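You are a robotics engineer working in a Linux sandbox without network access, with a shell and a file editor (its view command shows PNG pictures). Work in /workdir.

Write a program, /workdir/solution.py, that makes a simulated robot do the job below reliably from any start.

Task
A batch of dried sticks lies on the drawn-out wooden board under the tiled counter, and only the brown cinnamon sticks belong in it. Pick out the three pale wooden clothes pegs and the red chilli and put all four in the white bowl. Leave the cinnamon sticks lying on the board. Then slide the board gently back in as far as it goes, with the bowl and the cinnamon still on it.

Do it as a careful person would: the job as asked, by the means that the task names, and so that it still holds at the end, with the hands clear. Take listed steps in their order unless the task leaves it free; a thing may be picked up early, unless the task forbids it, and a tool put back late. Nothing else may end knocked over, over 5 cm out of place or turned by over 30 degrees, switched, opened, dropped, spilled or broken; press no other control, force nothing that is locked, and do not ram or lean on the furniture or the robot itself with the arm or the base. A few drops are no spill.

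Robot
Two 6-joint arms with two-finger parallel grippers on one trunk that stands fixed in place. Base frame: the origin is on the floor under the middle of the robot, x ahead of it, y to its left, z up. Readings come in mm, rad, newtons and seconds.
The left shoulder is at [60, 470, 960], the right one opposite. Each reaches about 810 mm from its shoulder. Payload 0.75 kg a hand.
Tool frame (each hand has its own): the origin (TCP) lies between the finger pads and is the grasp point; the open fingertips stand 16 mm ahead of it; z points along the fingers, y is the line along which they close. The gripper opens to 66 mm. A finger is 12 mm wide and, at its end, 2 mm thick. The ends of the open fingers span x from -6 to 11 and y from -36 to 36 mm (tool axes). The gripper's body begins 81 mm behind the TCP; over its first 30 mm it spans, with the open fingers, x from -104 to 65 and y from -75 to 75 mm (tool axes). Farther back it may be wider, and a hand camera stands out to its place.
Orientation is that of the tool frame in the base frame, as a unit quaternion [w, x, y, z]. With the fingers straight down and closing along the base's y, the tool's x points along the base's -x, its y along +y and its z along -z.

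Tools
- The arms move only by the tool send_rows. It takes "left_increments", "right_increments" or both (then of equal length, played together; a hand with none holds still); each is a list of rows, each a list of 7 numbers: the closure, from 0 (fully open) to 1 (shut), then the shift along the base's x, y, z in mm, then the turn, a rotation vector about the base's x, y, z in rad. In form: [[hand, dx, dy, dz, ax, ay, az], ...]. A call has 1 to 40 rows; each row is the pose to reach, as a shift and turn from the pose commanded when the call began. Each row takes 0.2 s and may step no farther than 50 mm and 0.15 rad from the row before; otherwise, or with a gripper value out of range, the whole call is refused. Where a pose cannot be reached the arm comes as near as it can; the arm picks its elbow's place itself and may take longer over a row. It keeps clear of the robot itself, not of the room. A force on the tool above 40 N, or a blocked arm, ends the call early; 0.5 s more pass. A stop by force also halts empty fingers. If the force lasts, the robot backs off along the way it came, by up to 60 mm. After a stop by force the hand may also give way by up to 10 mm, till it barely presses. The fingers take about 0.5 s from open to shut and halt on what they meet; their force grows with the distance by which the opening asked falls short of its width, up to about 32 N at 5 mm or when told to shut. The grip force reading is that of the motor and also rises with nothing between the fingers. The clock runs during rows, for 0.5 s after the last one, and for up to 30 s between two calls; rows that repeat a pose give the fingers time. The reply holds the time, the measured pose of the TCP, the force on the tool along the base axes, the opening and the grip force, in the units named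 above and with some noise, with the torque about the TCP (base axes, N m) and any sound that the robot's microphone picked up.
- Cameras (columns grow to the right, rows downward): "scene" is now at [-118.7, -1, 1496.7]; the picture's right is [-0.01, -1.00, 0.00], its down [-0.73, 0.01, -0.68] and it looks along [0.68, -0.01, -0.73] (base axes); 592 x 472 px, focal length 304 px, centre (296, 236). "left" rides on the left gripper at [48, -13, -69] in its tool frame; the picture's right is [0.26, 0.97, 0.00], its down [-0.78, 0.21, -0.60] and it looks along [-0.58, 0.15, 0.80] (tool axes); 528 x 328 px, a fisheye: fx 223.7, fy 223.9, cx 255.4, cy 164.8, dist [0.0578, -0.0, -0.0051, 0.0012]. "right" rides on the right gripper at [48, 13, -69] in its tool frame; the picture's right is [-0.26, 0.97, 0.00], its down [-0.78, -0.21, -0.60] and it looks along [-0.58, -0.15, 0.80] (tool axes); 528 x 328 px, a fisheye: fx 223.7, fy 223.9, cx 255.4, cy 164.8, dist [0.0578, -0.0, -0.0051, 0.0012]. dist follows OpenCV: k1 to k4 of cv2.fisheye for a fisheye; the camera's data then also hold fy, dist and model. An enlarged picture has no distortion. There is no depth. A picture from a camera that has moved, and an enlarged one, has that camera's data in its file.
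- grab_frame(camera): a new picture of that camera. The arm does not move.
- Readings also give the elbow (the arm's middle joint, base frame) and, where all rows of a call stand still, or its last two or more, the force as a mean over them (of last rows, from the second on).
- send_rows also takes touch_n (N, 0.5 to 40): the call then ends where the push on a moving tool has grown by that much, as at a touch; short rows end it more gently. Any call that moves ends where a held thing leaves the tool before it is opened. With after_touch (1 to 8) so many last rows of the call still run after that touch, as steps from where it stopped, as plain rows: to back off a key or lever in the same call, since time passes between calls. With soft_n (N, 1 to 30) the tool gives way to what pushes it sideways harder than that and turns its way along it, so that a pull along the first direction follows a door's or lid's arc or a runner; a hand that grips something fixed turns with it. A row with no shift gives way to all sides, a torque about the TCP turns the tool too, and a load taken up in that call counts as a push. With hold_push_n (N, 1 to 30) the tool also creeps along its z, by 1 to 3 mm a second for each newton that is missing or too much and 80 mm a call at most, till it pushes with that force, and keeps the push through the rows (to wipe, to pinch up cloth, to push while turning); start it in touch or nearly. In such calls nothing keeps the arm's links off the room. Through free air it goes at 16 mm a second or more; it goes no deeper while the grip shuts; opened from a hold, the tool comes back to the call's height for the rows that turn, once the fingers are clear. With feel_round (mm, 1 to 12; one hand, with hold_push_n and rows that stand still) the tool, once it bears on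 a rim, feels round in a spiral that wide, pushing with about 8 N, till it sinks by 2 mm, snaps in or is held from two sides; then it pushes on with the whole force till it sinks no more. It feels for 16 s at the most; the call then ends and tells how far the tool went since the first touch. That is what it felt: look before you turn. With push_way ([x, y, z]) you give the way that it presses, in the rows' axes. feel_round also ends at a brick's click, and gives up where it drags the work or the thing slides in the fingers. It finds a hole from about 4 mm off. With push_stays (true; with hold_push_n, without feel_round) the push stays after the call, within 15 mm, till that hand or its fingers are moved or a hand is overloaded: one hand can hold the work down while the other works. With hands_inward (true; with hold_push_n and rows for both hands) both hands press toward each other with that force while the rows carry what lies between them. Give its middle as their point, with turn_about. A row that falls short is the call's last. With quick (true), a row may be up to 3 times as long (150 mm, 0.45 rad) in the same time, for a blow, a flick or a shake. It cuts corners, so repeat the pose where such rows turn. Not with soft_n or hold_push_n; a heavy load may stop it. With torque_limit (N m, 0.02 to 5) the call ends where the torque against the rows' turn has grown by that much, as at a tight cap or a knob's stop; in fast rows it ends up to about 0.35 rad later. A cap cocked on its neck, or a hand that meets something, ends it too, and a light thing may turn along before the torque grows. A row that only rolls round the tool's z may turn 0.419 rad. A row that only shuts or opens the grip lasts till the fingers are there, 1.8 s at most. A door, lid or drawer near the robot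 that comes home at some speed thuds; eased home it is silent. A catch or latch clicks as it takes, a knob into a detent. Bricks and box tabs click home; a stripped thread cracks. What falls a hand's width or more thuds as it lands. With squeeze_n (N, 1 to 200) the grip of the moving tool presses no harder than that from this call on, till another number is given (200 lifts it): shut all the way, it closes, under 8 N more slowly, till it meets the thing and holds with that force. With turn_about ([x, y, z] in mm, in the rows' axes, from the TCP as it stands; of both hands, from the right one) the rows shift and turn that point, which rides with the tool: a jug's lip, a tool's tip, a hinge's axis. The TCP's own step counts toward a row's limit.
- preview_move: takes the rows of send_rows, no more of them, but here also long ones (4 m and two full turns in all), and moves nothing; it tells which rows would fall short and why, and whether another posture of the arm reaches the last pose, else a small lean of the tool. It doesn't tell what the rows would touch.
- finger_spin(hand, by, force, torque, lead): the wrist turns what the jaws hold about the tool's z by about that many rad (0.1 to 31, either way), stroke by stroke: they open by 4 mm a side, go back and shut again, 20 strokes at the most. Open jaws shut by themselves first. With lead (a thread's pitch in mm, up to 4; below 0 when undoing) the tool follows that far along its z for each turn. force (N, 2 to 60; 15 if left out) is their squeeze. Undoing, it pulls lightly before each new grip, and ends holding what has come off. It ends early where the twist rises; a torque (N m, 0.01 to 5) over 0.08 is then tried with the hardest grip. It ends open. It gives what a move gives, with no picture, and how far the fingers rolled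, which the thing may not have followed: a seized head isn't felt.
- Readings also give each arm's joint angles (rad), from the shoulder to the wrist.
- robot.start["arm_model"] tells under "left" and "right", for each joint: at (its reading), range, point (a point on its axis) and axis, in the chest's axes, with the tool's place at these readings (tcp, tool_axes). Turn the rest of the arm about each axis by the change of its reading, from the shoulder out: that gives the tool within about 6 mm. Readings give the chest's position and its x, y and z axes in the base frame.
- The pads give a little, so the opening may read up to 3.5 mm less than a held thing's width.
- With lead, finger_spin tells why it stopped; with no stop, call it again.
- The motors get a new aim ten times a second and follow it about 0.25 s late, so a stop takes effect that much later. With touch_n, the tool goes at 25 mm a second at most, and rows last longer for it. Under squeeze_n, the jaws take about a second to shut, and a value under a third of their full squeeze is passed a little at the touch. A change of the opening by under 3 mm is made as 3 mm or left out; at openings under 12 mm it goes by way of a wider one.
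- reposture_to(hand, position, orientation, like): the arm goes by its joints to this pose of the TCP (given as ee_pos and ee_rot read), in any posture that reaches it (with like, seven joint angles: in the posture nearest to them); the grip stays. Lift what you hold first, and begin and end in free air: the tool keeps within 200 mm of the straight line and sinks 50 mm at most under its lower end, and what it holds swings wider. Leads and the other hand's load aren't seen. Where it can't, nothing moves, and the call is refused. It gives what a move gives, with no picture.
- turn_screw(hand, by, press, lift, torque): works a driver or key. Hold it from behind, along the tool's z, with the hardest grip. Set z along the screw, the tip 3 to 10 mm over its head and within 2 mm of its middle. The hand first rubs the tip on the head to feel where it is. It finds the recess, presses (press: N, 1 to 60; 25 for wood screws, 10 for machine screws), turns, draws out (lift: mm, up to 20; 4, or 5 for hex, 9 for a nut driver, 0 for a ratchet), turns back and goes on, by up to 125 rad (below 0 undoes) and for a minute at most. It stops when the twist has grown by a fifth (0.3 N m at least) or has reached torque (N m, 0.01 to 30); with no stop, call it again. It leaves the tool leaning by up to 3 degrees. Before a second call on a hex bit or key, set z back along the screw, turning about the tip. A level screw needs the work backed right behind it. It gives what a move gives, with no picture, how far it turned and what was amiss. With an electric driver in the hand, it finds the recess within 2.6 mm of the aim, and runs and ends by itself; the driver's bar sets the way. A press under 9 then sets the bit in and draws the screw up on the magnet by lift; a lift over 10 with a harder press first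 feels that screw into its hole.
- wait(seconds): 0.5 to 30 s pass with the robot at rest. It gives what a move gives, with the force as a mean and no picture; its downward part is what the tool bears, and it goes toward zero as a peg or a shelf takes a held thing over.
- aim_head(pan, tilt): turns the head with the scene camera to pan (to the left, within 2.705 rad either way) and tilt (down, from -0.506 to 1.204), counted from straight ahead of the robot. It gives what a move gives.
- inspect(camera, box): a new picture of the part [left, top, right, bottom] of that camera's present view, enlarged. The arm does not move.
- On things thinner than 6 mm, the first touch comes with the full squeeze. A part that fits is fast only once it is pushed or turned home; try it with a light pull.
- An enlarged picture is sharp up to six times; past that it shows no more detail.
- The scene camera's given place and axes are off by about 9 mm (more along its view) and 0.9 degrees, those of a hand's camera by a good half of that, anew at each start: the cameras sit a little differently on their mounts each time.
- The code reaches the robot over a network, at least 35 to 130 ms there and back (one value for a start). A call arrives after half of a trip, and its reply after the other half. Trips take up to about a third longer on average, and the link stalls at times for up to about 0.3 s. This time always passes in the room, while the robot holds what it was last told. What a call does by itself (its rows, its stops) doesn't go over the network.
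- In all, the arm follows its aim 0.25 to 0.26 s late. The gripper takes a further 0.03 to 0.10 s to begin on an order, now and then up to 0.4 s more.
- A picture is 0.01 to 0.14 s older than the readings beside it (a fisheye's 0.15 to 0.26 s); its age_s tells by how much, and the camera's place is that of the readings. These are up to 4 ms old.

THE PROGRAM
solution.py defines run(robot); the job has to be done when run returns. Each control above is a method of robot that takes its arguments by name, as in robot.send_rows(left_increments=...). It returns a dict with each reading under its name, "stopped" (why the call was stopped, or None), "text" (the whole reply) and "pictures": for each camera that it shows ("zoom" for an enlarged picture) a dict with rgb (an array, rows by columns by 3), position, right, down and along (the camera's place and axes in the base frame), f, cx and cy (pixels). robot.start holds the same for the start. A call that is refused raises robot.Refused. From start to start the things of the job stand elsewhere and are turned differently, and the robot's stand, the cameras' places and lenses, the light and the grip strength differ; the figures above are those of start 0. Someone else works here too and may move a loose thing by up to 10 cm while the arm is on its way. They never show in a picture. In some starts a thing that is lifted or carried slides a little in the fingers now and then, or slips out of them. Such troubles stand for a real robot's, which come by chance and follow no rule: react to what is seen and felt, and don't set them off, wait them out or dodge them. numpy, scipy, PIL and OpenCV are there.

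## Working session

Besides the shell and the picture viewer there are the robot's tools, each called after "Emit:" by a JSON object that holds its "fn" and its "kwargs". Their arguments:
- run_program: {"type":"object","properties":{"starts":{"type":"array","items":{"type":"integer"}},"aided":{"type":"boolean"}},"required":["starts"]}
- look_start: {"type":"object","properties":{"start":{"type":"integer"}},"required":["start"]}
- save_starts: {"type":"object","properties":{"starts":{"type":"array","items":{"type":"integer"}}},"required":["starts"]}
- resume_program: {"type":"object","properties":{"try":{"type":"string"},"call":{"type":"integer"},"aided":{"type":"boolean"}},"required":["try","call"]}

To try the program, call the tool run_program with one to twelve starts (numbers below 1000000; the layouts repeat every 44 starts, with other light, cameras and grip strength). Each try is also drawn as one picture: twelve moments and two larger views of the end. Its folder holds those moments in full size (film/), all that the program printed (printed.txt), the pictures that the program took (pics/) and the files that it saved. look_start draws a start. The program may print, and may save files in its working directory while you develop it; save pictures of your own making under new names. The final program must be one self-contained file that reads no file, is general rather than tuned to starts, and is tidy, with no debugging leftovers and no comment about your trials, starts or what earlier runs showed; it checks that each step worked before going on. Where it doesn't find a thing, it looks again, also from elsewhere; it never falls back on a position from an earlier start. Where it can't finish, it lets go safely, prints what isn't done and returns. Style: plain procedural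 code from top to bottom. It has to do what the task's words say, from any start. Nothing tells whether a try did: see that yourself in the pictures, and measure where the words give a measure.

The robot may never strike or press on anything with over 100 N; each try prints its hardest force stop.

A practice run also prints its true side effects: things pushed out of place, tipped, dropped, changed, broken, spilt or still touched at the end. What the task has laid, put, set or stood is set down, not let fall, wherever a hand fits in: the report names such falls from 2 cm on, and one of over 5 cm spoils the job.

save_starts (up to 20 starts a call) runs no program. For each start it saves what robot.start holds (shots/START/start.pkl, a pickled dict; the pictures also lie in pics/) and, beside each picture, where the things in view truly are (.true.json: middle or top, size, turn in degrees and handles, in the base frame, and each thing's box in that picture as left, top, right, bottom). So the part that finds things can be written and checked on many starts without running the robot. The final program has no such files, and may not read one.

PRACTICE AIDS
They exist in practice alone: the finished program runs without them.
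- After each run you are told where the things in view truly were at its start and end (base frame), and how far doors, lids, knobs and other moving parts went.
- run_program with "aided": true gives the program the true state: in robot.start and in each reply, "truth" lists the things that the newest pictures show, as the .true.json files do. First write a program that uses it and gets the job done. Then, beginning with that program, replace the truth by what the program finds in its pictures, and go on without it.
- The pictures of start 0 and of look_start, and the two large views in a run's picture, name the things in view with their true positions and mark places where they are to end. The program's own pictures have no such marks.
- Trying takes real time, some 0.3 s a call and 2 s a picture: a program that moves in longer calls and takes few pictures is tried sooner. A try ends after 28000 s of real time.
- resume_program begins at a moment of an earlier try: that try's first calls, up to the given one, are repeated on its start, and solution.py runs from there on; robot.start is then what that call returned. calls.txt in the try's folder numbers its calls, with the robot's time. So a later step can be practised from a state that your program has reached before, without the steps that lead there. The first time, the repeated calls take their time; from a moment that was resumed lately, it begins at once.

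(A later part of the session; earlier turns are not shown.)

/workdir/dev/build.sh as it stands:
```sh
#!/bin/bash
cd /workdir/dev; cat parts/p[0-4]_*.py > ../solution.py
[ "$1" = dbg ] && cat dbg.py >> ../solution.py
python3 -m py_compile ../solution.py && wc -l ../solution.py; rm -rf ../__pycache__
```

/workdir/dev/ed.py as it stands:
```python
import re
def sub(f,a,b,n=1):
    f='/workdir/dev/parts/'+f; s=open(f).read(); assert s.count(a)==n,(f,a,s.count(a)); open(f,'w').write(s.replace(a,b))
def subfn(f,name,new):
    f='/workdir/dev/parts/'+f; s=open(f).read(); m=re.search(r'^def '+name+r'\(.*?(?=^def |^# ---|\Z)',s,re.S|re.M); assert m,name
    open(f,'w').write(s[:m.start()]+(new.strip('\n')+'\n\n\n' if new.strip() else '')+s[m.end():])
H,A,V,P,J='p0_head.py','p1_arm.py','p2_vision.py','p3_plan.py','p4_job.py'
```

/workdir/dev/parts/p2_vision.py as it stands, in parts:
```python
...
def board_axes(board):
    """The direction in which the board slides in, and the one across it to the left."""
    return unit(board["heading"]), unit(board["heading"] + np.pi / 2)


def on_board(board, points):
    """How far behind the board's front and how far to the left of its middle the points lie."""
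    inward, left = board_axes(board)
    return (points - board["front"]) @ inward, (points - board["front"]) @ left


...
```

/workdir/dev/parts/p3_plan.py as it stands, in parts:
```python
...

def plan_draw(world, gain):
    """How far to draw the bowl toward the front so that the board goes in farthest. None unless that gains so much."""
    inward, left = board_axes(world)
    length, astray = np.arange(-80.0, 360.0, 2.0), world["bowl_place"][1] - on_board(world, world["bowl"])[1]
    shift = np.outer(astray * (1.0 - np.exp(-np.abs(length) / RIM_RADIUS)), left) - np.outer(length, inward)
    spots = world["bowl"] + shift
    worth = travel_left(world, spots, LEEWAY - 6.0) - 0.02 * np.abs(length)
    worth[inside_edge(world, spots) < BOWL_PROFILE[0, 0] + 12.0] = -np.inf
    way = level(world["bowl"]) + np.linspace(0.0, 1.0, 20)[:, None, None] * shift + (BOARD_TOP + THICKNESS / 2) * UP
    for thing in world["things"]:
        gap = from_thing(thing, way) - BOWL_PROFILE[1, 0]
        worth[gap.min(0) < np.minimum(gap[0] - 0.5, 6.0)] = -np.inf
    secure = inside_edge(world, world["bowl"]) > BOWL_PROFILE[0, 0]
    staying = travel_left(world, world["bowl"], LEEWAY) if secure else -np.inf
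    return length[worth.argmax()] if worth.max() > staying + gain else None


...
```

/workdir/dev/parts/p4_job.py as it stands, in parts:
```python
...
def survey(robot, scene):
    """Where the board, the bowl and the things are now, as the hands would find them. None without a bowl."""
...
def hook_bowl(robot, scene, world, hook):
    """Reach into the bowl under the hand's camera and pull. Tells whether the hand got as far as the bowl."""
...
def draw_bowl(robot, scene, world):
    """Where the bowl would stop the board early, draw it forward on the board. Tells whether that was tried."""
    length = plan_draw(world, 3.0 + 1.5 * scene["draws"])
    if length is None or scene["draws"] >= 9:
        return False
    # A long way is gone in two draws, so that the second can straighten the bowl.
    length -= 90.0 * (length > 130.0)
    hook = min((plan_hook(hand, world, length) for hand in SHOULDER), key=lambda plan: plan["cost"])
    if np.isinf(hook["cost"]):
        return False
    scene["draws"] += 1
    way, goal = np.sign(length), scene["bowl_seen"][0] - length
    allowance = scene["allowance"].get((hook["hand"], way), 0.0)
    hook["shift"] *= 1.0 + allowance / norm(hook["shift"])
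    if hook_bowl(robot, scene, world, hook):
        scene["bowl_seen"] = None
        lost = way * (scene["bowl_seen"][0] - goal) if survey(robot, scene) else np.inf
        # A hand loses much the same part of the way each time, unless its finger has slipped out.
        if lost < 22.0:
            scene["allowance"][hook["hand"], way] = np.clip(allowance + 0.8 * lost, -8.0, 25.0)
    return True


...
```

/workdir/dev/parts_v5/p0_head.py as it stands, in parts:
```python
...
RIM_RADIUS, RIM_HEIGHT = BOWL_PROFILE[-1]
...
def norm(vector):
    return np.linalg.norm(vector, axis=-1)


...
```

```bash
cd /workdir/dev; cp -r parts parts_v6; python3 - <<'EOF'
from ed import *
sub(J,'''    way, goal = np.sign(length), scene["bowl_seen"][0] - length
    allowance = scene["allowance"].get((hook["hand"], way), 0.0)
    hook["shift"] *= 1.0 + allowance / norm(hook["shift"])
    if hook_bowl(robot, scene, world, hook):
        scene["bowl_seen"] = None
        lost = way * (scene["bowl_seen"][0] - goal) if survey(robot, scene) else np.inf
        # A hand loses much the same part of the way each time, unless its finger has slipped out.
        if lost < 22.0:
            scene["allowance"][hook["hand"], way] = np.clip(allowance + 0.8 * lost, -8.0, 25.0)
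    return True
''','''    way, goal = np.sign(length), np.array(on_board(world, world["bowl"] + bowl_shift(world, length)))
    allowance = scene["allowance"].get((hook["hand"], way), np.zeros(2))
    hook["shift"] *= 1.0 + allowance[0] / norm(hook["shift"])
    hook["position"] -= allowance[1] * board_axes(world)[1]
    if hook_bowl(robot, scene, world, hook):
        scene["bowl_seen"] = None
        lost = (way, 1.0) * (scene["bowl_seen"] - goal) if survey(robot, scene) else [np.inf]
        # A hand falls short and aside by much the same each time, unless its finger has slipped out.
        if lost[0] < 22.0:
            scene["allowance"][hook["hand"], way] = np.clip(allowance + 0.8 * lost, (-8.0, -12.0), (25.0, 12.0))
    return True
''')
sub(P,'''def plan_draw(world, gain):
    """How far to draw the bowl toward the front so that the board goes in farthest. None unless that gains so much."""
    inward, left = board_axes(world)
    length, astray = np.arange(-80.0, 360.0, 2.0), world["bowl_place"][1] - on_board(world, world["bowl"])[1]
    shift = np.outer(astray * (1.0 - np.exp(-np.abs(length) / RIM_RADIUS)), left) - np.outer(length, inward)
    spots = world["bowl"] + shift
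''','''def bowl_shift(world, length):
    """How the bowl moves when it is drawn this far toward the front, along the line through its own place."""
    inward, left = board_axes(world)
    astray = world["bowl_place"][1] - on_board(world, world["bowl"])[1]
    return np.multiply.outer(astray * (1.0 - np.exp(-np.abs(length) / RIM_RADIUS)), left) - np.multiply.outer(length, inward)


def plan_draw(world, gain):
    """How far to draw the bowl toward the front so that the board goes in farthest. None unless that gains so much."""
    length = np.arange(-80.0, 360.0, 2.0)
    shift = bowl_shift(world, length)
    spots = world["bowl"] + shift
''')
EOF
./build.sh dbg; cd ..; python3 dev/t_turn.py '02[7-9]'
```

```text
1335 ../solution.py
027_start44 T+0 | l(-61,28,0) v0=-4 du-153 dv+3 t+5 | l(-61,28,0) v0=+1 du-81 dv-3 t-5
027_start54 T+6 | l(-76,35,7) v0=-3 du-69 dv+10 t+9 | l(-61,42,0) v0=+10 du-105 dv+3 t-1
027_start62 T+18 | l(-76,35,7) v0=-4 du-28 dv+16 t+14 | l(-61,35,7) v0=+12 du-8 dv+2 t+2
027_start90 T+8 | l(-61,21,0) v0=-0 du-139 dv+8 t+13 | l(-61,28,0) v0=+9 du-78 dv+4 t+1 | r(149,0,0) v0=+14 du-20 dv-4 t-5
027_start92 T+5 | l(-61,35,0) v0=+2 du-99 dv+0 t+7 | r(-46,7,7) v0=+3 du-87 dv+1 t-1
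027_start95 T-6 | l(-60,35,7) v0=+16 du-82 dv+1 t-4 | l(-60,35,7) v0=+16 du-93 dv+1 t-6
027_start97 T+19 | l(-61,35,7) v0=+10 du-177 dv+16 t+13
028_start100 T+11 | l(-74,42,7) v0=+7 du-177 dv+2 t+16 | r(-44,14,7) v0=+8 du-93 dv-7 t-2
028_start107 T+2 | l(-59,28,0) v0=+5 du-26 dv+4 t+6 | l(-59,28,0) v0=+9 du-82 dv-7 t-6 | l(-59,28,0) v0=+1 du-37 dv+3 t+8 | r(-44,0,7) v0=+3 du-59 dv-6 t-6
028_start109 T+26 | l(-75,42,7) v0=-1 du-137 dv+14 t+22 | l(-60,42,0) v0=+13 du-91 dv+8 t+8
028_start110 T+17 | l(-74,35,7) v0=+3 du-129 dv+8 t+19 | l(-74,35,7) v0=+10 du-96 dv-1 t-7
028_start97 T+16 | l(-61,35,7) v0=+12 du-161 dv+13 t+9 | l(-46,42,0) v0=+27 du-110 dv-5 t-2
029_start132 T-8 | l(-60,28,0) v0=+4 du-156 dv+0 t+1 | l(-60,28,0) v0=+5 du-75 dv-1 t-7
029_start134 T+18 | l(-59,21,0) v0=+2 du-136 dv+11 t+24 | l(-44,28,0) v0=+15 du-1 dv+1 t+2 | l(-44,28,0) v0=+15 du-42 dv+6 t+6 | r(151,0,-7) v0=+21 du-52 dv-18 t-14
029_start136 T-5 | l(-60,35,0) v0=+10 du-96 dv-7 t+0 | l(-75,35,7) v0=+5 du-86 dv-7 t-7
029_start141 T+15 | l(-73,42,21) v0=+8 du-174 dv+7 t+26 | r(152,7,-14) v0=+17 du-88 dv-15 t-8
029_start144 T+8 | l(-74,42,14) v0=+1 du-175 dv-4 t+1 | r(136,7,-14) v0=-2 du-86 dv+1 t+6
029_start151 T+6 | l(-60,28,0) v0=+1 du-115 dv+2 t+8 | l(-60,28,0) v0=+2 du-79 dv+3 t+2 | r(-45,7,0) v0=+4 du-18 dv-4 t-4
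029_start153 T-11 | l(-74,42,14) v0=+4 du-144 dv-6 t-4 | l(-74,42,7) v0=-5 du-81 dv-2 t-5
029_start154 T-17 | l(-61,35,7) v0=-3 du-38 dv+3 t+2 | l(-61,35,0) v0=+0 du-79 dv-3 t-4 | r(-46,0,7) v0=-1 du-83 dv+1 t-1
029_start164 T-5 | l(-60,42,0) v0=+4 du-33 dv+13 t+15 | l(-60,42,0) v0=+16 du-43 dv-11 t-14 | r(-45,14,7) v0=+6 du-90 dv-4 t-7
029_start168 T-18 | l(-60,35,7) v0=+4 du-107 dv+2 t+8 | l(-75,35,7) v0=+6 du-92 dv-21 t-28
029_start172 T+0 | l(-76,42,14) v0=-4 du-103 dv+2 t+1 | l(-76,42,7) v0=-0 du-110 dv+0 t+0
```

Emit:
{"fn": "run_program", "kwargs": {"starts": [185,197,186,212,178,198,208,216,188,195], "aided": true}}

```text
start 185: the program ran to its end; ended at 279 s after 178 calls; force stops 0; side effects: bowl was pushed out of place; picture: runs/031_start185/film.png
truly, at the start (base frame, mm): dried chilli middle [461.0, 152.0, 806.0], turned -99.0 degrees; soup bowl middle [682.0, 102.0, 830.0], turned -45.0 degrees; dolly peg middle [583.0, 215.0, 805.0], turned -45.0 degrees; dolly peg middle [618.0, 251.0, 805.0], turned -45.0 degrees; dolly peg middle [718.0, -93.0, 805.0], turned 80.0 degrees; pull-out board middle [728.0, 144.0, 786.0], slid to 200.0 (shut 0.0, open 200.0)
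truly, at the end (base frame, mm): dried chilli middle [490.0, -94.0, 811.0], turned -48.0 degrees; soup bowl middle [492.0, -90.0, 830.0], turned -57.0 degrees; dolly peg middle [492.0, -89.0, 822.0], turned -51.0 degrees; dolly peg middle [487.0, -105.0, 823.0], turned -45.0 degrees; dolly peg middle [752.0, -80.0, 805.0], turned 68.0 degrees; pull-out board middle [728.0, 144.0, 786.0], slid to 200.0 (shut 0.0, open 200.0)
truly, parts that move: pull-out board slides from 0 (shut) to 200 (open) mm: 200 at the start, 199.4 to 200 on the way, 200 at the end
#148 pick None
Not done: a peg lies where no hand can take it, so the board stays out.
calls 178 clock 271.5 real 995

start 197: the program ran to its end; ended at 333 s after 229 calls; force stops 0; side effects: none; picture: runs/031_start197/film.png
truly, at the start (base frame, mm): dried chilli middle [483.0, 91.0, 806.0], turned 139.0 degrees; soup bowl middle [690.0, 110.0, 830.0], turned -45.0 degrees; dolly peg middle [496.0, 180.0, 805.0], turned 127.0 degrees; dolly peg middle [626.0, 259.0, 805.0], turned -45.0 degrees; dolly peg middle [682.0, -120.0, 805.0], turned 95.0 degrees; pull-out board middle [763.0, 179.0, 786.0], slid to 200.0 (shut 0.0, open 200.0)
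truly, at the end (base frame, mm): dried chilli middle [728.0, 132.0, 810.0], turned 128.0 degrees; soup bowl middle [728.0, 133.0, 830.0], turned -68.0 degrees; dolly peg middle [726.0, 137.0, 833.0], turned 128.0 degrees; dolly peg middle [728.0, 132.0, 822.0], turned -53.0 degrees; dolly peg middle [721.0, 124.0, 841.0], turned 20.0 degrees; pull-out board middle [954.0, 370.0, 786.0], slid to -70.2 (shut 0.0, open 200.0)
truly, parts that move: pull-out board slides from 0 (shut) to 200 (open) mm: 200 at the start, -70.2 to 200 on the way, -70.2 at the end
The board is in as far as the bowl allows, about 49 mm short of its own stop.
calls 229 clock 332.9 real 1191

start 186: the program ran to its end; ended at 329 s after 215 calls; force stops 0; side effects: none; picture: runs/031_start186/film.png
truly, at the start (base frame, mm): dried chilli middle [396.0, 37.0, 806.0], turned -17.0 degrees; soup bowl middle [619.0, 31.0, 830.0], turned -57.0 degrees; dolly peg middle [419.0, 127.0, 805.0], turned 113.0 degrees; dolly peg middle [471.0, 197.0, 805.0], turned -34.0 degrees; dolly peg middle [588.0, -152.0, 805.0], turned 93.0 degrees; pull-out board middle [693.0, 180.0, 786.0], slid to 200.0 (shut 0.0, open 200.0)
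truly, at the end (base frame, mm): dried chilli middle [659.0, 53.0, 810.0], turned -39.0 degrees; soup bowl middle [657.0, 54.0, 830.0], turned -60.0 degrees; dolly peg middle [660.0, 54.0, 833.0], turned 141.0 degrees; dolly peg middle [657.0, 53.0, 822.0], turned -36.0 degrees; dolly peg middle [655.0, 43.0, 841.0], turned 32.0 degrees; pull-out board middle [840.0, 327.0, 786.0], slid to -7.9 (shut 0.0, open 200.0)
truly, parts that move: pull-out board slides from 0 (shut) to 200 (open) mm: 200 at the start, -7.9 to 200 on the way, -7.9 at the end
The board is in as far as the bowl allows, about 109 mm short of its own stop.
calls 215 clock 328.6 real 1147

start 212: the program ran to its end; ended at 347 s after 217 calls; force stops 0; side effects: none; picture: runs/031_start212/film.png
truly, at the start (base frame, mm): dried chilli middle [445.0, 60.0, 806.0], turned 30.0 degrees; soup bowl middle [667.0, 88.0, 830.0], turned -45.0 degrees; dolly peg middle [503.0, 207.0, 805.0], turned -62.0 degrees; dolly peg middle [604.0, 236.0, 805.0], turned -45.0 degrees; dolly peg middle [696.0, -117.0, 805.0], turned 54.0 degrees; pull-out board middle [763.0, 180.0, 786.0], slid to 200.0 (shut 0.0, open 200.0)
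truly, at the end (base frame, mm): dried chilli middle [693.0, 111.0, 811.0], turned -16.0 degrees; soup bowl middle [696.0, 120.0, 830.0], turned -34.0 degrees; dolly peg middle [683.0, 103.0, 826.0], turned -26.0 degrees; dolly peg middle [692.0, 112.0, 823.0], turned -25.0 degrees; dolly peg middle [686.0, 125.0, 832.0], turned 49.0 degrees; pull-out board middle [933.0, 349.0, 786.0], slid to -39.6 (shut 0.0, open 200.0)
truly, parts that move: pull-out board slides from 0 (shut) to 200 (open) mm: 200 at the start, -39.6 to 200 on the way, -39.6 at the end
The board is in as far as the bowl allows, about 78 mm short of its own stop.
calls 217 clock 347.2 real 1252

start 178: the program ran to its end; ended at 395 s after 249 calls; force stops 0; side effects: none; picture: runs/031_start178/film.png
truly, at the start (base frame, mm): dried chilli middle [386.0, 109.0, 806.0], turned -37.0 degrees; soup bowl middle [620.0, 111.0, 830.0], turned -45.0 degrees; dolly peg middle [443.0, 199.0, 805.0], turned -135.0 degrees; dolly peg middle [556.0, 260.0, 805.0], turned -45.0 degrees; dolly peg middle [600.0, -68.0, 805.0], turned -107.0 degrees; pull-out board middle [693.0, 179.0, 786.0], slid to 200.0 (shut 0.0, open 200.0)
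truly, at the end (base frame, mm): dried chilli middle [656.0, 151.0, 810.0], turned -53.0 degrees; soup bowl middle [648.0, 144.0, 830.0], turned -41.0 degrees; dolly peg middle [643.0, 149.0, 820.0], turned -54.0 degrees; dolly peg middle [657.0, 151.0, 823.0], turned -54.0 degrees; dolly peg middle [632.0, 144.0, 823.0], turned -55.0 degrees; pull-out board middle [883.0, 370.0, 786.0], slid to -69.6 (shut 0.0, open 200.0)
truly, parts that move: pull-out board slides from 0 (shut) to 200 (open) mm: 200 at the start, -69.6 to 200 on the way, -69.6 at the end
#41 close_in None
#127 close_in None
The board is in as far as the bowl allows, about 54 mm short of its own stop.
calls 249 clock 394.6 real 1239

start 198: the program ran to its end; ended at 349 s after 233 calls; force stops 0; side effects: none; picture: runs/031_start198/film.png
truly, at the start (base frame, mm): dried chilli middle [553.0, 0.0, 806.0], turned 165.0 degrees; soup bowl middle [648.0, 69.0, 830.0], turned -45.0 degrees; dolly peg middle [495.0, 105.0, 805.0], turned 123.0 degrees; dolly peg middle [585.0, 217.0, 805.0], turned -45.0 degrees; dolly peg middle [624.0, -102.0, 805.0], turned -149.0 degrees; pull-out board middle [728.0, 144.0, 786.0], slid to 200.0 (shut 0.0, open 200.0)
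truly, at the end (base frame, mm): dried chilli middle [675.0, 93.0, 810.0], turned 138.0 degrees; soup bowl middle [680.0, 100.0, 830.0], turned -57.0 degrees; dolly peg middle [676.0, 95.0, 822.0], turned 136.0 degrees; dolly peg middle [663.0, 92.0, 826.0], turned -45.0 degrees; dolly peg middle [683.0, 100.0, 832.0], turned -124.0 degrees; pull-out board middle [920.0, 335.0, 786.0], slid to -70.8 (shut 0.0, open 200.0)
truly, parts that move: pull-out board slides from 0 (shut) to 200 (open) mm: 200 at the start, -70.8 to 200 on the way, -70.8 at the end
#13 close_in None
The board is in as far as the bowl allows, about 47 mm short of its own stop.
calls 233 clock 348.5 real 1174

start 208: the program ran to its end; ended at 311 s after 206 calls; force stops 0; side effects: none; picture: runs/031_start208/film.png
truly, at the start (base frame, mm): dried chilli middle [449.0, -23.0, 806.0], turned 9.0 degrees; soup bowl middle [612.0, 24.0, 830.0], turned 123.0 degrees; dolly peg middle [442.0, 81.0, 805.0], turned 123.0 degrees; dolly peg middle [535.0, 167.0, 805.0], turned -45.0 degrees; dolly peg middle [615.0, -164.0, 805.0], turned -125.0 degrees; pull-out board middle [728.0, 144.0, 786.0], slid to 200.0 (shut 0.0, open 200.0); cinnamon stick middle [711.0, -80.0, 804.0], turned -45.0 degrees
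truly, at the end (base frame, mm): dried chilli middle [721.0, 146.0, 813.0], turned -35.0 degrees; soup bowl middle [724.0, 149.0, 830.0], turned 123.0 degrees; dolly peg middle [716.0, 142.0, 823.0], turned 142.0 degrees; dolly peg middle [710.0, 133.0, 827.0], turned -36.0 degrees; dolly peg middle [731.0, 114.0, 840.0], turned -178.0 degrees; pull-out board middle [872.0, 289.0, 786.0], slid to -4.1 (shut 0.0, open 200.0)
truly, parts that move: pull-out board slides from 0 (shut) to 200 (open) mm: 200 at the start, -4.1 to 200 on the way, -4.1 at the end
The board is in as far as the bowl allows, about 119 mm short of its own stop.
calls 206 clock 310.6 real 967

start 216: the program ran to its end; ended at 327 s after 214 calls; force stops 0; side effects: dolly peg was let fall 2 cm into its place; picture: runs/031_start216/film.png
truly, at the start (base frame, mm): dried chilli middle [508.0, 64.0, 806.0], turned -56.0 degrees; soup bowl middle [672.0, 93.0, 830.0], turned -45.0 degrees; dolly peg middle [573.0, 206.0, 805.0], turned -45.0 degrees; dolly peg middle [513.0, 194.0, 805.0], turned -25.0 degrees; dolly peg middle [713.0, -136.0, 805.0], turned 163.0 degrees; pull-out board middle [763.0, 179.0, 786.0], slid to 200.0 (shut 0.0, open 200.0)
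truly, at the end (base frame, mm): dried chilli middle [707.0, 106.0, 811.0], turned -45.0 degrees; soup bowl middle [711.0, 110.0, 830.0], turned -60.0 degrees; dolly peg middle [695.0, 104.0, 824.0], turned -46.0 degrees; dolly peg middle [709.0, 108.0, 823.0], turned -46.0 degrees; dolly peg middle [707.0, 117.0, 832.0], turned -135.0 degrees; pull-out board middle [931.0, 347.0, 786.0], slid to -37.5 (shut 0.0, open 200.0)
truly, parts that move: pull-out board slides from 0 (shut) to 200 (open) mm: 200 at the start, -37.5 to 200 on the way, -37.5 at the end
#121 close_in None
The board is in as far as the bowl allows, about 77 mm short of its own stop.
calls 214 clock 326.9 real 1041

start 188: the program ran to its end; ended at 346 s after 228 calls; force stops 0; side effects: none; picture: runs/031_start188/film.png
truly, at the start (base frame, mm): dried chilli middle [527.0, 49.0, 806.0], turned -147.0 degrees; soup bowl middle [682.0, 102.0, 830.0], turned -45.0 degrees; dolly peg middle [583.0, 215.0, 805.0], turned -45.0 degrees; dolly peg middle [618.0, 251.0, 805.0], turned -45.0 degrees; dolly peg middle [670.0, -64.0, 805.0], turned 98.0 degrees; pull-out board middle [728.0, 144.0, 786.0], slid to 200.0 (shut 0.0, open 200.0)
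truly, at the end (base frame, mm): dried chilli middle [712.0, 133.0, 811.0], turned -36.0 degrees; soup bowl middle [711.0, 134.0, 830.0], turned -33.0 degrees; dolly peg middle [712.0, 136.0, 823.0], turned -33.0 degrees; dolly peg middle [706.0, 124.0, 823.0], turned -33.0 degrees; dolly peg middle [711.0, 135.0, 833.0], turned 54.0 degrees; pull-out board middle [945.0, 361.0, 786.0], slid to -106.6 (shut 0.0, open 200.0)
truly, parts that move: pull-out board slides from 0 (shut) to 200 (open) mm: 200 at the start, -106.6 to 200 on the way, -106.6 at the end
#123 look_behind_bowl [{kind=peg at=[664.2 -74.7 806. ] yaw=-1.50 fit=0.77 tried=[]}]
The board is in as far as the bowl allows, about 14 mm short of its own stop.
calls 228 clock 346.1 real 1104

start 195: the program ran to its end; ended at 345 s after 232 calls; force stops 0; side effects: none; picture: runs/031_start195/film.png
truly, at the start (base frame, mm): dried chilli middle [361.0, 89.0, 806.0], turned -27.0 degrees; soup bowl middle [601.0, 92.0, 830.0], turned -45.0 degrees; dolly peg middle [414.0, 148.0, 805.0], turned -80.0 degrees; dolly peg middle [537.0, 240.0, 805.0], turned -45.0 degrees; dolly peg middle [677.0, -119.0, 805.0], turned -121.0 degrees; pull-out board middle [693.0, 179.0, 786.0], slid to 200.0 (shut 0.0, open 200.0)
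truly, at the end (base frame, mm): dried chilli middle [641.0, 129.0, 810.0], turned -37.0 degrees; soup bowl middle [636.0, 122.0, 830.0], turned -44.0 degrees; dolly peg middle [645.0, 128.0, 822.0], turned -60.0 degrees; dolly peg middle [629.0, 126.0, 821.0], turned -60.0 degrees; dolly peg middle [614.0, 126.0, 827.0], turned -70.0 degrees; pull-out board middle [872.0, 359.0, 786.0], slid to -54.0 (shut 0.0, open 200.0)
truly, parts that move: pull-out board slides from 0 (shut) to 200 (open) mm: 200 at the start, -54 to 200 on the way, -54 at the end
The board is in as far as the bowl allows, about 66 mm short of its own stop.
calls 232 clock 344.6 real 1151
```

```bash
cd /workdir; cat dev/lv.sh; W=230 dev/lv.sh runs/031_start185 108 178 | tail -150; python3 dev/t_turn.py '031'
```

```text
#!/bin/bash
# lv.sh RUNDIR FROM TO [truth pattern] : log between two call numbers
awk -v a=$2 -v b=$3 '{ if (match($0,/^   #[0-9]+ /)) n=substr($0,5,RLENGTH-5)+0 } n>=a && n<=b {print}' $1/log.txt | grep -v "^< find_things\|^< survey\|^< measure\|^< settle\|^> settle\|^< fit_rim\|^< find_bowl\|grab_frame\|inspect" | sed -e 's/stops so far.*//' -e 's/  */ /g' | awk '/TRUTH/{ if ($0==last) next; last=$0 } {print}' | cut -c1-${W:-230}
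 #108 t172 l n3 d[-1.4 0.7 -6.5] a[ 0.2 0.2 -0.4] -> [629. 63.7 860. ] F[-1. 1.1 4.1] op47.9 g0.1 
 #109 t173 l n2 d[-0.1 1.3 -4.9] a[0.1 0.1 0.1] -> [628.4 63.8 854.9] F[-3.2 2. 3.1] op47.9 g0.0 
 #110 t174 l n2 d[ 0.5 1.2 -4. ] a[0. 0.1 0.3] -> [628. 64.4 852.3] F[ 2.9 -1.3 4. ] op47.9 g0.1 
 #111 t175 l n2 d[ 0.9 0.6 -4. ] a[ 0. -0.2 -0.1] -> [628.4 64.4 847.8] F[-0.6 -0.5 4.6] op47.9 g0.1 
< lower 0.03
 #112 t175 l n1 d[ 0. 0. 12.] a[0. 0. 0.] -> [626.7 65.7 845.5] F[-0.5 0.2 -0.5] op47.9 g0.1 
 #113 t177 l n4 d[-11.2 -14.6 2.3] a[-0.5 -0.7 0.2] -> [620.7 58.9 843. ] F[14.9 -6.8 -0.5] op48.3 g0.8 
 #114 t179 l n6 d[-18.7 -21.7 4.8] a[-0.7 -0.5 -0.4] -> [600.9 35.5 842.7] F[ 21.3 -15.4 -2.7] op48.3 g0.5 
 #115 t180 l n4 d[-12.3 -12.2 5.1] a[ 0.1 0.2 -0.1] -> [590.2 23.6 845.3] F[ 19.4 -12.3 -4.8] op48.3 g1.2 
 #116 t181 l n4 d[-15. -14.2 2.5] a[-0.2 0.3 -0.1] -> [575. 10.5 848.9] F[ 15.1 -11.4 -5.7] op48.3 g0.6 
 #117 t183 l n4 d[-13.3 -15. -1.1] a[-0.1 -0.1 0. ] -> [561.1 -4.7 850.6] F[ 0.8 1.9 -3.9] op48.3 g1.2 
 #118 t184 l n4 d[-12.8 -13.7 -2.8] a[-0.1 -0.3 0.2] -> [548.2 -19.8 853. ] F[-7.9 10.6 -2.4] op48.3 g1.2 
 #119 t186 l n4 d[-13.3 -12.5 -5.2] a[0.2 0. 0.1] -> [536.7 -31.6 854.8] F[1.8 0.8 1.4] op48.3 g0.7 
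 #120 t187 l n5 d[-15.3 -14.6 -7. ] a[ 0.3 0.6 -0.5] -> [522.4 -47.1 855.3] F[-13.4 19.6 2.9] op48.3 g0.8 
 #121 t188 l n4 d[-14.4 -13. -7.5] a[0.7 0.9 0.1] -> [507.4 -59.7 847.8] F[-12.5 20.6 2.8] op48.3 g1.2 
 #122 t190 l n4 d[-12.8 -14.3 -0. ] a[-0.1 -0.2 0.4] -> [494.7 -74.1 847.4] F[-12.6 21.4 2.9] op48.3 g0.3 
 #123 t191 l n3 d[8.3 8.6 6. ] a[-0.1 -0.2 0. ] -> [497.9 -68.9 841.4] F[ 7.7 -11. -0.3] op47.9 g0.1 
< hook_bowl True
 #124 t193 l n8 d[-11.9 14.7 94.6] a[0. 0. 0.] -> [488.3 -54.4 919.5] F[ 6.6 -7.8 -6.5] op47.9 g0.1 
 #125 t198 l n18 d[-238.3 494.4 190.5] a[15.1 38.1 42. ] -> [ 252.3 435.8 1145.3] F[ 9.6 -3.4 7.2] op47.9 g0.0 
 TRUTH chilli[544, -35, 810]-42.0 bowl[548, -30, 830]-52.0 peg[542, -33, 822]-57.0T1 peg[536, -49, 828]-46.0T48 peg[719, -93, 805]80.0 board[728, 144, 786]199.7
< draw_bowl True
< choose [21.18, {kind=peg at=[723.1 -83.2 806. ] yaw=1.41 fit=0.56 tried=[]}, {hand=right position=[ 709.2 -124.3 813.8] rotation=(46, 52, 0) opening=46.00 offset=-32.40 cost=11.02}, True]
> close_in [{kind=peg at=[723.1 -83.2 806. ] yaw=1.41 fit=0.56 tried=[]}, {hand=right position=[ 709.2 -124.3 813.8] rotation=(46, 52, 0) opening=46.00 offset=-32.40 cost=11.02}]
 #128 t205 r n19 d[ 381.1 234.2 -197.6] a[ 19.6 -49.5 42.2] -> [ 627.1 -209.3 912. ] F[-17.1 -6.7 3.5] op45.8 g0.0 
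 TRUTH chilli[544, -35, 810]-42.0 bowl[548, -30, 830]-52.0 peg[542, -33, 822]-57.0T1 peg[536, -49, 828]-46.0T48 peg[719, -93, 805]80.0 board[728, 144, 786]199.7 stick[795, 3, 804]-45.0 stick[830, 39, 804]-45.0
< judge_sag 2.86
< find_again {kind=peg at=[729.1 -89.2 806. ] yaw=1.32 fit=0.78}
 #130 t211 r n7 d[ 46.2 56. -38.2] a[ 0. -1.1 -5.5] -> [ 673.6 -153. 872.1] F[-21.1 -8.4 4.7] op45.8 g0.1 
< find_again {kind=peg at=[728.7 -89.3 806. ] yaw=1.32 fit=0.78}
 #132 t213 r n5 d[ 28.5 24.6 -28.3] a[ 0.1 0.1 -0.2] -> [ 703.2 -129.5 843.8] F[-28.8 -11.4 4.9] op45.8 g0.0 
< find_again {kind=peg at=[731.8 -89.3 806. ] yaw=1.33 fit=0.65}
 #134 t214 r n2 d[ -0.3 -10.4 -0. ] a[0.2 0.3 0.7] -> [ 701.9 -135.3 836.6] F[14.7 6.5 -1.3] op45.8 g0.0 
 #135 t216 r n2 d[ 1. -4.6 7.2] a[ 0.3 -0.1 0. ] -> [ 701. -140.6 831. ] F[22. 8.4 -6.1] op45.8 g0.1 
 #136 t216 r n2 d[ 1.9 0.7 12.8] a[ 0.2 -0.8 -0.1] -> [ 700.2 -141. 830.3] F[17.4 6.7 -9.3] op45.8 g0.0 
 #137 t218 r n2 d[ 2.7 1.1 13.5] a[ 0.2 -1.3 0.1] -> [ 702.6 -140.2 844. ] F[17. 7.2 -8.5] op45.8 g0.0 
< find_again {kind=peg at=[741.1 -83.8 806. ] yaw=1.28 fit=0.55}
< close_in {hand=right position=[ 719.3 -130.9 813.8] rotation=(38, 52, 0) opening=46.00 offset=-32.40 cost=11.38}
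> pick [{kind=peg at=[738.6 -92.1 806. ] yaw=1.28 fit=0.56 tried=[]}, {hand=right position=[ 719.3 -130.9 813.8] rotation=(38, 52, 0) opening=46.00 offset=-32.40 cost=11.38}]
> lower [right, [ 719.3 -130.9 799.8], (38, 52, 0)]
 #139 t220 r n5 d[ 16.7 9.3 -12. ] a[ 0.1 -0.3 -3.2] -> [ 725.4 -133.5 863.8] F[-31.9 -12.3 3.9] op45.8 g0.0 
 #140 t221 r n4 d[ -6.1 2.6 -12. ] a[-0.8 2.7 0.4] -> [ 719.7 -130.4 851.9] F[-33.5 -14.7 3.4] op45.8 g0.1 
 #141 t222 r n4 d[ -0.4 -0.5 -12. ] a[ 0.1 -0. 0.2] -> [ 718.5 -129.3 841.6] F[-13.3 -5.4 6.2] op45.8 g0.1 
 #142 t224 r n4 d[ 0.8 -1.6 -12. ] a[ 0.2 -0.3 -0.4] -> [ 720.1 -128.7 833.2] F[9.2 3.6 4.9] op45.8 g0.1 
 #143 t225 r n4 d[ -0.8 -2.2 -12. ] a[-0.3 0.6 -0.4] -> [ 720. -130.2 823.6] F[7.4 2.9 4. ] op45.8 g0.0 
 #144 t226 r n3 d[-0.7 -0.7 -9.5] a[-0.1 0.6 0. ] -> [ 719.2 -130.6 819. ] F[-23.6 -8.9 9.4] op45.8 g0.3 
 #145 t228 r n3 d[ 0.1 -0.3 -7.7] a[-0.3 0.1 0.4] -> [ 721.5 -130.3 818.7] F[-26. -8.5 12.3] op45.8 g0.1 
 #146 t228 r n1 d[0. 0. 7.4] a[0. 0. 0.] -> [ 721.3 -130.4 818.6] F[-8.4 -1.9 6.7] op45.8 g0.0 
< lower 18.81
 #147 t232 r n7 d[0. 0. 0.] a[0. 0. 0.] -> [ 719.9 -130.1 817.7] F[-14.1 -3.7 8.9] op0.0 g12.2 
< shut 0.00
 #148 t233 r n3 d[0. 0. 0.] a[0. 0. 0.] -> [ 725.1 -138.4 819.1] F[14.1 2.8 7.8] op45.8 g0.0 
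< pick None
 #149 t236 r n9 d[-20.5 -10.2 114.7] a[0. 0. 0.] -> [ 699. -144.5 893. ] F[31. 12.9 -5.7] op46.2 g0.0 
 #150 t237 r n4 d[-7.4 -3.8 41.5] a[0. 0. 0.] -> [ 692.5 -147.1 933. ] F[19.4 7.8 -4.3] op46.2 g0.1 
 #151 t241 r n16 d[-442.5 -292.9 177. ] a[-16.9 46.6 -35.6] -> [ 254.9 -435.1 1149.9] F[10.8 3.6 10. ] op46.2 g0.1 
 #152 t242 r n3 d[ -4.9 -4.9 -39.9] a[ 0.6 2.5 -1. ] -> [ 248.1 -442.8 1108.8] F[10.7 2.6 9.8] op46.2 g0.1 
 TRUTH chilli[544, -36, 810]-42.0 bowl[547, -30, 830]-52.0 peg[542, -34, 822]-57.0T1 peg[536, -49, 828]-46.0T48 peg[752, -79, 805]68.0 board[728, 144, 786]199.9
< choose [inf, {kind=peg at=[758.6 -71.2 806. ] yaw=1.17 fit=0.55 tried=[]}, {hand=left position=[747.7 -97.3 816.7] rotation=(67, -15, 0) opening=46.00 offset=-32.40 cost=inf}, True]
> draw_bowl []
< plan_draw 84.00
< plan_hook {hand=left position=[494.7 -65.5 851.9] rotation=(-74, 42, 7) shift=[-67.4 -69.8 -0. ] cost=1.79}
< plan_hook {hand=right position=[498.4 -82. 855.8] rotation=(-44, 7, 7) shift=[-67.4 -69.8 -0. ] cost=0.45}
> hook_bowl [{hand=right position=[498.4 -82. 855.8] rotation=(-44, 7, 7) shift=[-67.4 -69.8 -0. ] cost=0.45}]
 #154 t248 r n18 d[ 237.8 360.7 -163. ] a[ 3.9 -9.7 -43.8] -> [480.8 -87.2 942.4] F[-21. -21.7 -4.5] op49.0 g0.1 
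 TRUTH chilli[544, -36, 810]-42.0 bowl[547, -30, 830]-52.0 peg[542, -34, 822]-57.0T1 peg[536, -49, 828]-46.0T48 peg[752, -79, 805]68.0 board[728, 144, 786]199.9 stick[795, 3, 804]-45.0 stick[830, 39, 804]-45.0
< sight_bowl [551.6 -38.6 860.3]
 #156 t250 r n4 d[ 14.2 -5.5 -32.2] a[ 1.6 -0.3 0.1] -> [496.3 -88.5 913.5] F[5.6 6.2 6.8] op49.0 g0.1 
< sight_bowl [552. -38.9 858. ]
 #158 t251 r n3 d[ 2.4 -4.5 -24.6] a[-0.2 0.8 0.2] -> [498.5 -92.7 888.7] F[0.1 1. 5.6] op49.0 g0.0 
> lower [right, [501.8 -93. 852.9], (-44, 7, 7)]
 #159 t252 r n4 d[ 3.3 -0.3 -12. ] a[-0.2 -0.1 -0.2] -> [501.1 -93.6 876.8] F[3.8 4.6 6.4] op49.0 g0.1 
 #160 t254 r n3 d[ 0.7 0.6 -9.6] a[-0.2 -0.1 -0.2] -> [502.1 -93.6 865.8] F[-7. -5.9 3.1] op49.0 g0.0 
 #161 t255 r n2 d[-0.3 0.6 -5.2] a[ 0.3 -0.1 0.1] -> [502.9 -93.1 861.5] F[4.4 3. 5.3] op49.0 g0.0 
 #162 t256 r n2 d[-1.1 0.1 -4. ] a[-0.1 0.1 0.1] -> [501.7 -93.2 857.7] F[6.5 3.6 4.3] op49.0 g0.0 
 #163 t257 r n2 d[ 0.1 0.2 -4. ] a[-0.1 0.1 0.1] -> [502.1 -92.7 854.6] F[4.3 4.4 5.7] op49.0 g0.0 
 #164 t258 r n2 d[-0.3 -0.3 -4. ] a[-0.1 0.1 0.3] -> [501.2 -93.1 849.2] F[0.4 0.3 4.4] op49.0 g0.0 
< lower -3.68
 #165 t258 r n1 d[ 0. 0. 12.] a[0. 0. 0.] -> [498.4 -96.2 848.6] F[-14.9 -14.5 -3. ] op49.0 g0.1 
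 #166 t260 r n4 d[-10. -10.7 4.3] a[ 1.2 -1. -0.2] -> [ 488.4 -104.8 845.1] F[21.3 19.9 -1.9] op49.3 g0.9 
 #167 t261 r n5 d[-13.5 -16.1 7.8] a[ 0.6 -0.6 -0.3] -> [ 474.8 -119.7 851.8] F[20. 19.2 -2.8] op49.3 g1.1 
 #168 t263 r n4 d[-13.4 -15.1 1.1] a[-0.1 -0.4 0. ] -> [ 461.6 -134.6 856. ] F[18.4 16.9 -2.4] op49.3 g0.9 
 #169 t264 r n4 d[-13.7 -14.2 -3.1] a[-0.3 0.5 -0.3] -> [ 448.9 -148.7 856.6] F[15.3 15.3 -2.5] op49.3 g0.4 
 #170 t266 r n4 d[-14.5 -14.1 -3.7] a[0. 0.2 0.1] -> [ 434.2 -163.2 854. ] F[15.3 15.1 -2.7] op49.3 g1.3 
 #171 t267 r n3 d[8.3 8.6 6. ] a[-0. 0.1 0.1] -> [ 440.4 -158.1 866. ] F[-10.7 -10.7 -3.3] op49.0 g0.1 
< hook_bowl True
 #172 t269 r n7 d[-11.4 -9.4 73.7] a[0. 0. 0.] -> [ 430.6 -167.2 926.6] F[ -1.3 -1.2 -10. ] op49.0 g0.2 
 #173 t272 r n11 d[-180.6 -272.8 183.4] a[-3.1 8.8 44.7] -> [ 258.5 -435.1 1132. ] F[12.1 2.4 9. ] op49.0 g0.2 
 TRUTH chilli[490, -94, 811]-48.0T3 bowl[492, -90, 830]-57.0 peg[492, -89, 822]-51.0T3 peg[487, -105, 823]-45.0T60 peg[752, -80, 805]68.0 board[728, 144, 786]200.0
< draw_bowl True
< choose [inf, {kind=peg at=[759.6 -74.4 806. ] yaw=1.22 fit=0.54 tried=[]}, {hand=left position=[ 749.8 -100.9 816.7] rotation=(70, -15, 0) opening=46.00 offset=-32.40 cost=inf}, True]
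> draw_bowl []
< plan_draw None
< draw_bowl False
< choose [inf, {kind=peg at=[759.8 -75.7 806. ] yaw=1.22 fit=0.59 tried=[{hand=left position=[ 749.8 -100.9 816.7] rotation=(70, -15, 0) opening=46.00 offset=-32.40 cost=inf}]}, {hand=left position=[ 750.1 -102.2 816.7] rotation=(
> draw_bowl []
< plan_draw None
< draw_bowl False
< choose [inf, {kind=peg at=[758.1 -75.6 806. ] yaw=1.20 fit=0.53 tried=[{hand=left position=[ 749.8 -100.9 816.7] rotation=(70, -15, 0) opening=46.00 offset=-32.40 cost=inf}, {hand=left position=[ 750.1 -102.2 816.7] rotation=(70
> draw_bowl []
< plan_draw None
< draw_bowl False
< choose [inf, {kind=peg at=[758.7 -75.5 806. ] yaw=1.22 fit=0.57 tried=[{hand=left position=[ 749.8 -100.9 816.7] rotation=(70, -15, 0) opening=46.00 offset=-32.40 cost=inf}, {hand=left position=[ 750.1 -102.2 816.7] rotation=(70
> draw_bowl []
< plan_draw None
< draw_bowl False
031_start178 T+4 | l(-60,28,0) v0=+2 du-141 dv-10 t-13 | l(-60,28,0) v0=-2 du-38 dv+6 t+12 | r(-45,7,7) v0=+4 du-51 dv+3 t+3
031_start185 T-12 | l(-44,42,0) v0=+27 du-182 dv-20 t-17 | r(-44,7,7) v0=+5 du-81 dv-4 t-5
031_start186 T-3 | l(-74,42,7) v0=+4 du-77 dv-1 t+2 | r(136,0,-14) v0=+1 du-88 dv-11 t-2
031_start188 T+12 | l(-76,42,21) v0=-7 du-180 dv+8 t+8 | r(134,7,-7) v0=-7 du-83 dv+2 t+5
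031_start195 T+1 | l(-60,28,0) v0=-1 du-109 dv-4 t-5 | l(-60,28,0) v0=-4 du-61 dv+4 t+9 | r(135,0,0) v0=+1 du-38 dv-3 t-3
031_start197 T-23 | l(-60,42,0) v0=+14 du-129 dv-1 t+3 | l(-60,42,0) v0=+14 du-97 dv-22 t-24
031_start198 T-12 | l(-58,35,7) v0=+18 du-121 dv-15 t-17 | r(137,7,-14) v0=+0 du-105 dv+3 t+4
031_start212 T+11 | l(-61,35,7) v0=+2 du-101 dv+5 t+9 | l(-61,42,0) v0=+7 du-95 dv-6 t+2
031_start216 T-15 | l(-74,42,14) v0=+3 du-117 dv+0 t+6 | l(-74,42,7) v0=+2 du-78 dv-12 t-16
```

View /workdir/runs/031_start185/film.png

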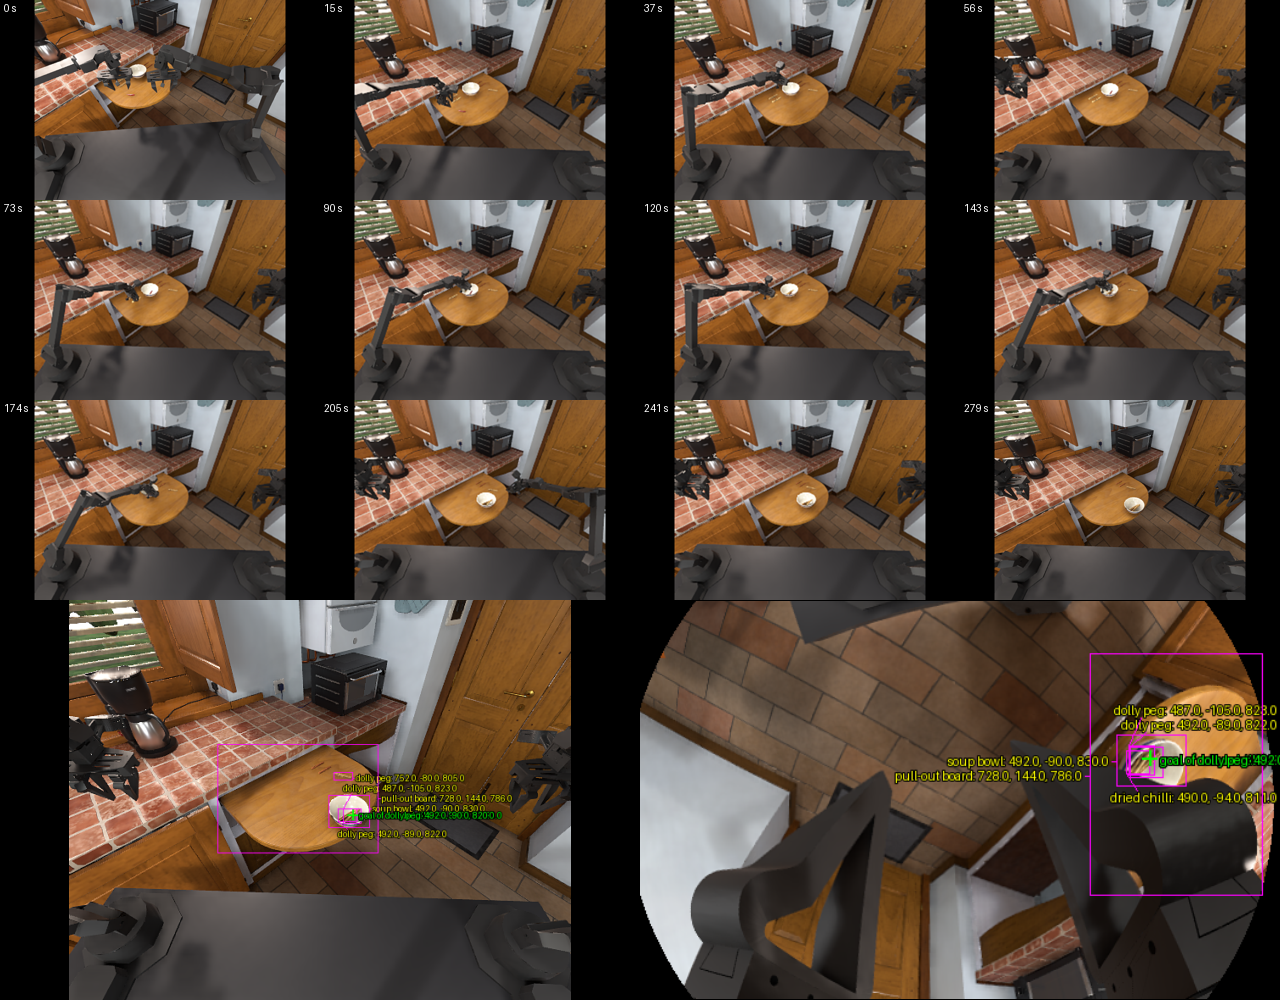

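```bash
cd /workdir; cat dev/tv7.py | head -50; ls runs/031_start185/pics | tail -40 | tr '\n' ' '
```

```text
exec(open('/workdir/dev/env.py').read())
ims=[]
for spec in sys.argv[1:]:
  run,calls=spec.split(':'); calls=list(map(int,calls.split(',')))
  for r,p in records('/workdir/runs/'+run,'find_again'):
    if r['call'] not in calls: continue
    _,w,t,rad=r['args']; pts,col,seen=board_view(p,w,t['at'],80,0.5,2.0); pr=evidence(*board_view(p,w,t['at'],80,1.0,2.0)[1:],1.0)[t['kind']]
    a=np.clip(np.exp(col)*(.5+.5*seen[...,None]),0,255).astype(np.uint8).copy(); b=cv2.resize(np.dstack([pr*255]*3).astype(np.uint8),a.shape[:2])
    s=find_again(p,w,t,rad)
    for k in(-1,1): cv2.circle(a,tuple((2*(s['at']+k*unit(s['yaw'])*LENGTH[t['kind']]/2-pts[0,0]))[:2].round().astype(int).tolist()),3,(0,255,0),-1)
    cv2.putText(a,f"{run[4:]} {r['call']} {s['fit']:.2f}",(3,14),0,.5,(255,255,255),1)
    raw=cv2.resize((p['rgb']*(.6+.4*p['clear'][...,None])).astype(np.uint8),(517,321))
    ims.append(np.hstack([raw,a,b]))
ims+=[ims[0]*0]*(-len(ims)%2)
M=np.vstack([np.hstack(ims[i:i+2]) for i in range(0,len(ims),2)])
util.save('/workdir/dev/m0.png',cv2.resize(M,None,fx=.8,fy=.8,interpolation=cv2.INTER_AREA))
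091_left.json 091_left.png 106_left.json 106_left.png 108_left.json 108_left.png 122_zoom.json 122_zoom.png 125_left.json 125_left.png 127_left.json 127_left.png 152_zoom.json 152_zoom.png 153_zoom.json 153_zoom.png 156_right.json 156_right.png 158_right.json 158_right.png 160_right.json 160_right.png 166_right.json 166_right.png 183_zoom.json 183_zoom.png 185_right.json 185_right.png 187_right.json 187_right.png 206_zoom.json 206_zoom.png 207_zoom.json 207_zoom.png 208_zoom.json 208_zoom.png 209_zoom.json 209_zoom.png 210_zoom.json 210_zoom.png 
```

```bash
cd /workdir; python3 dev/tv7.py 031_start185:129,131,133,138
```

```text
(no output)
```

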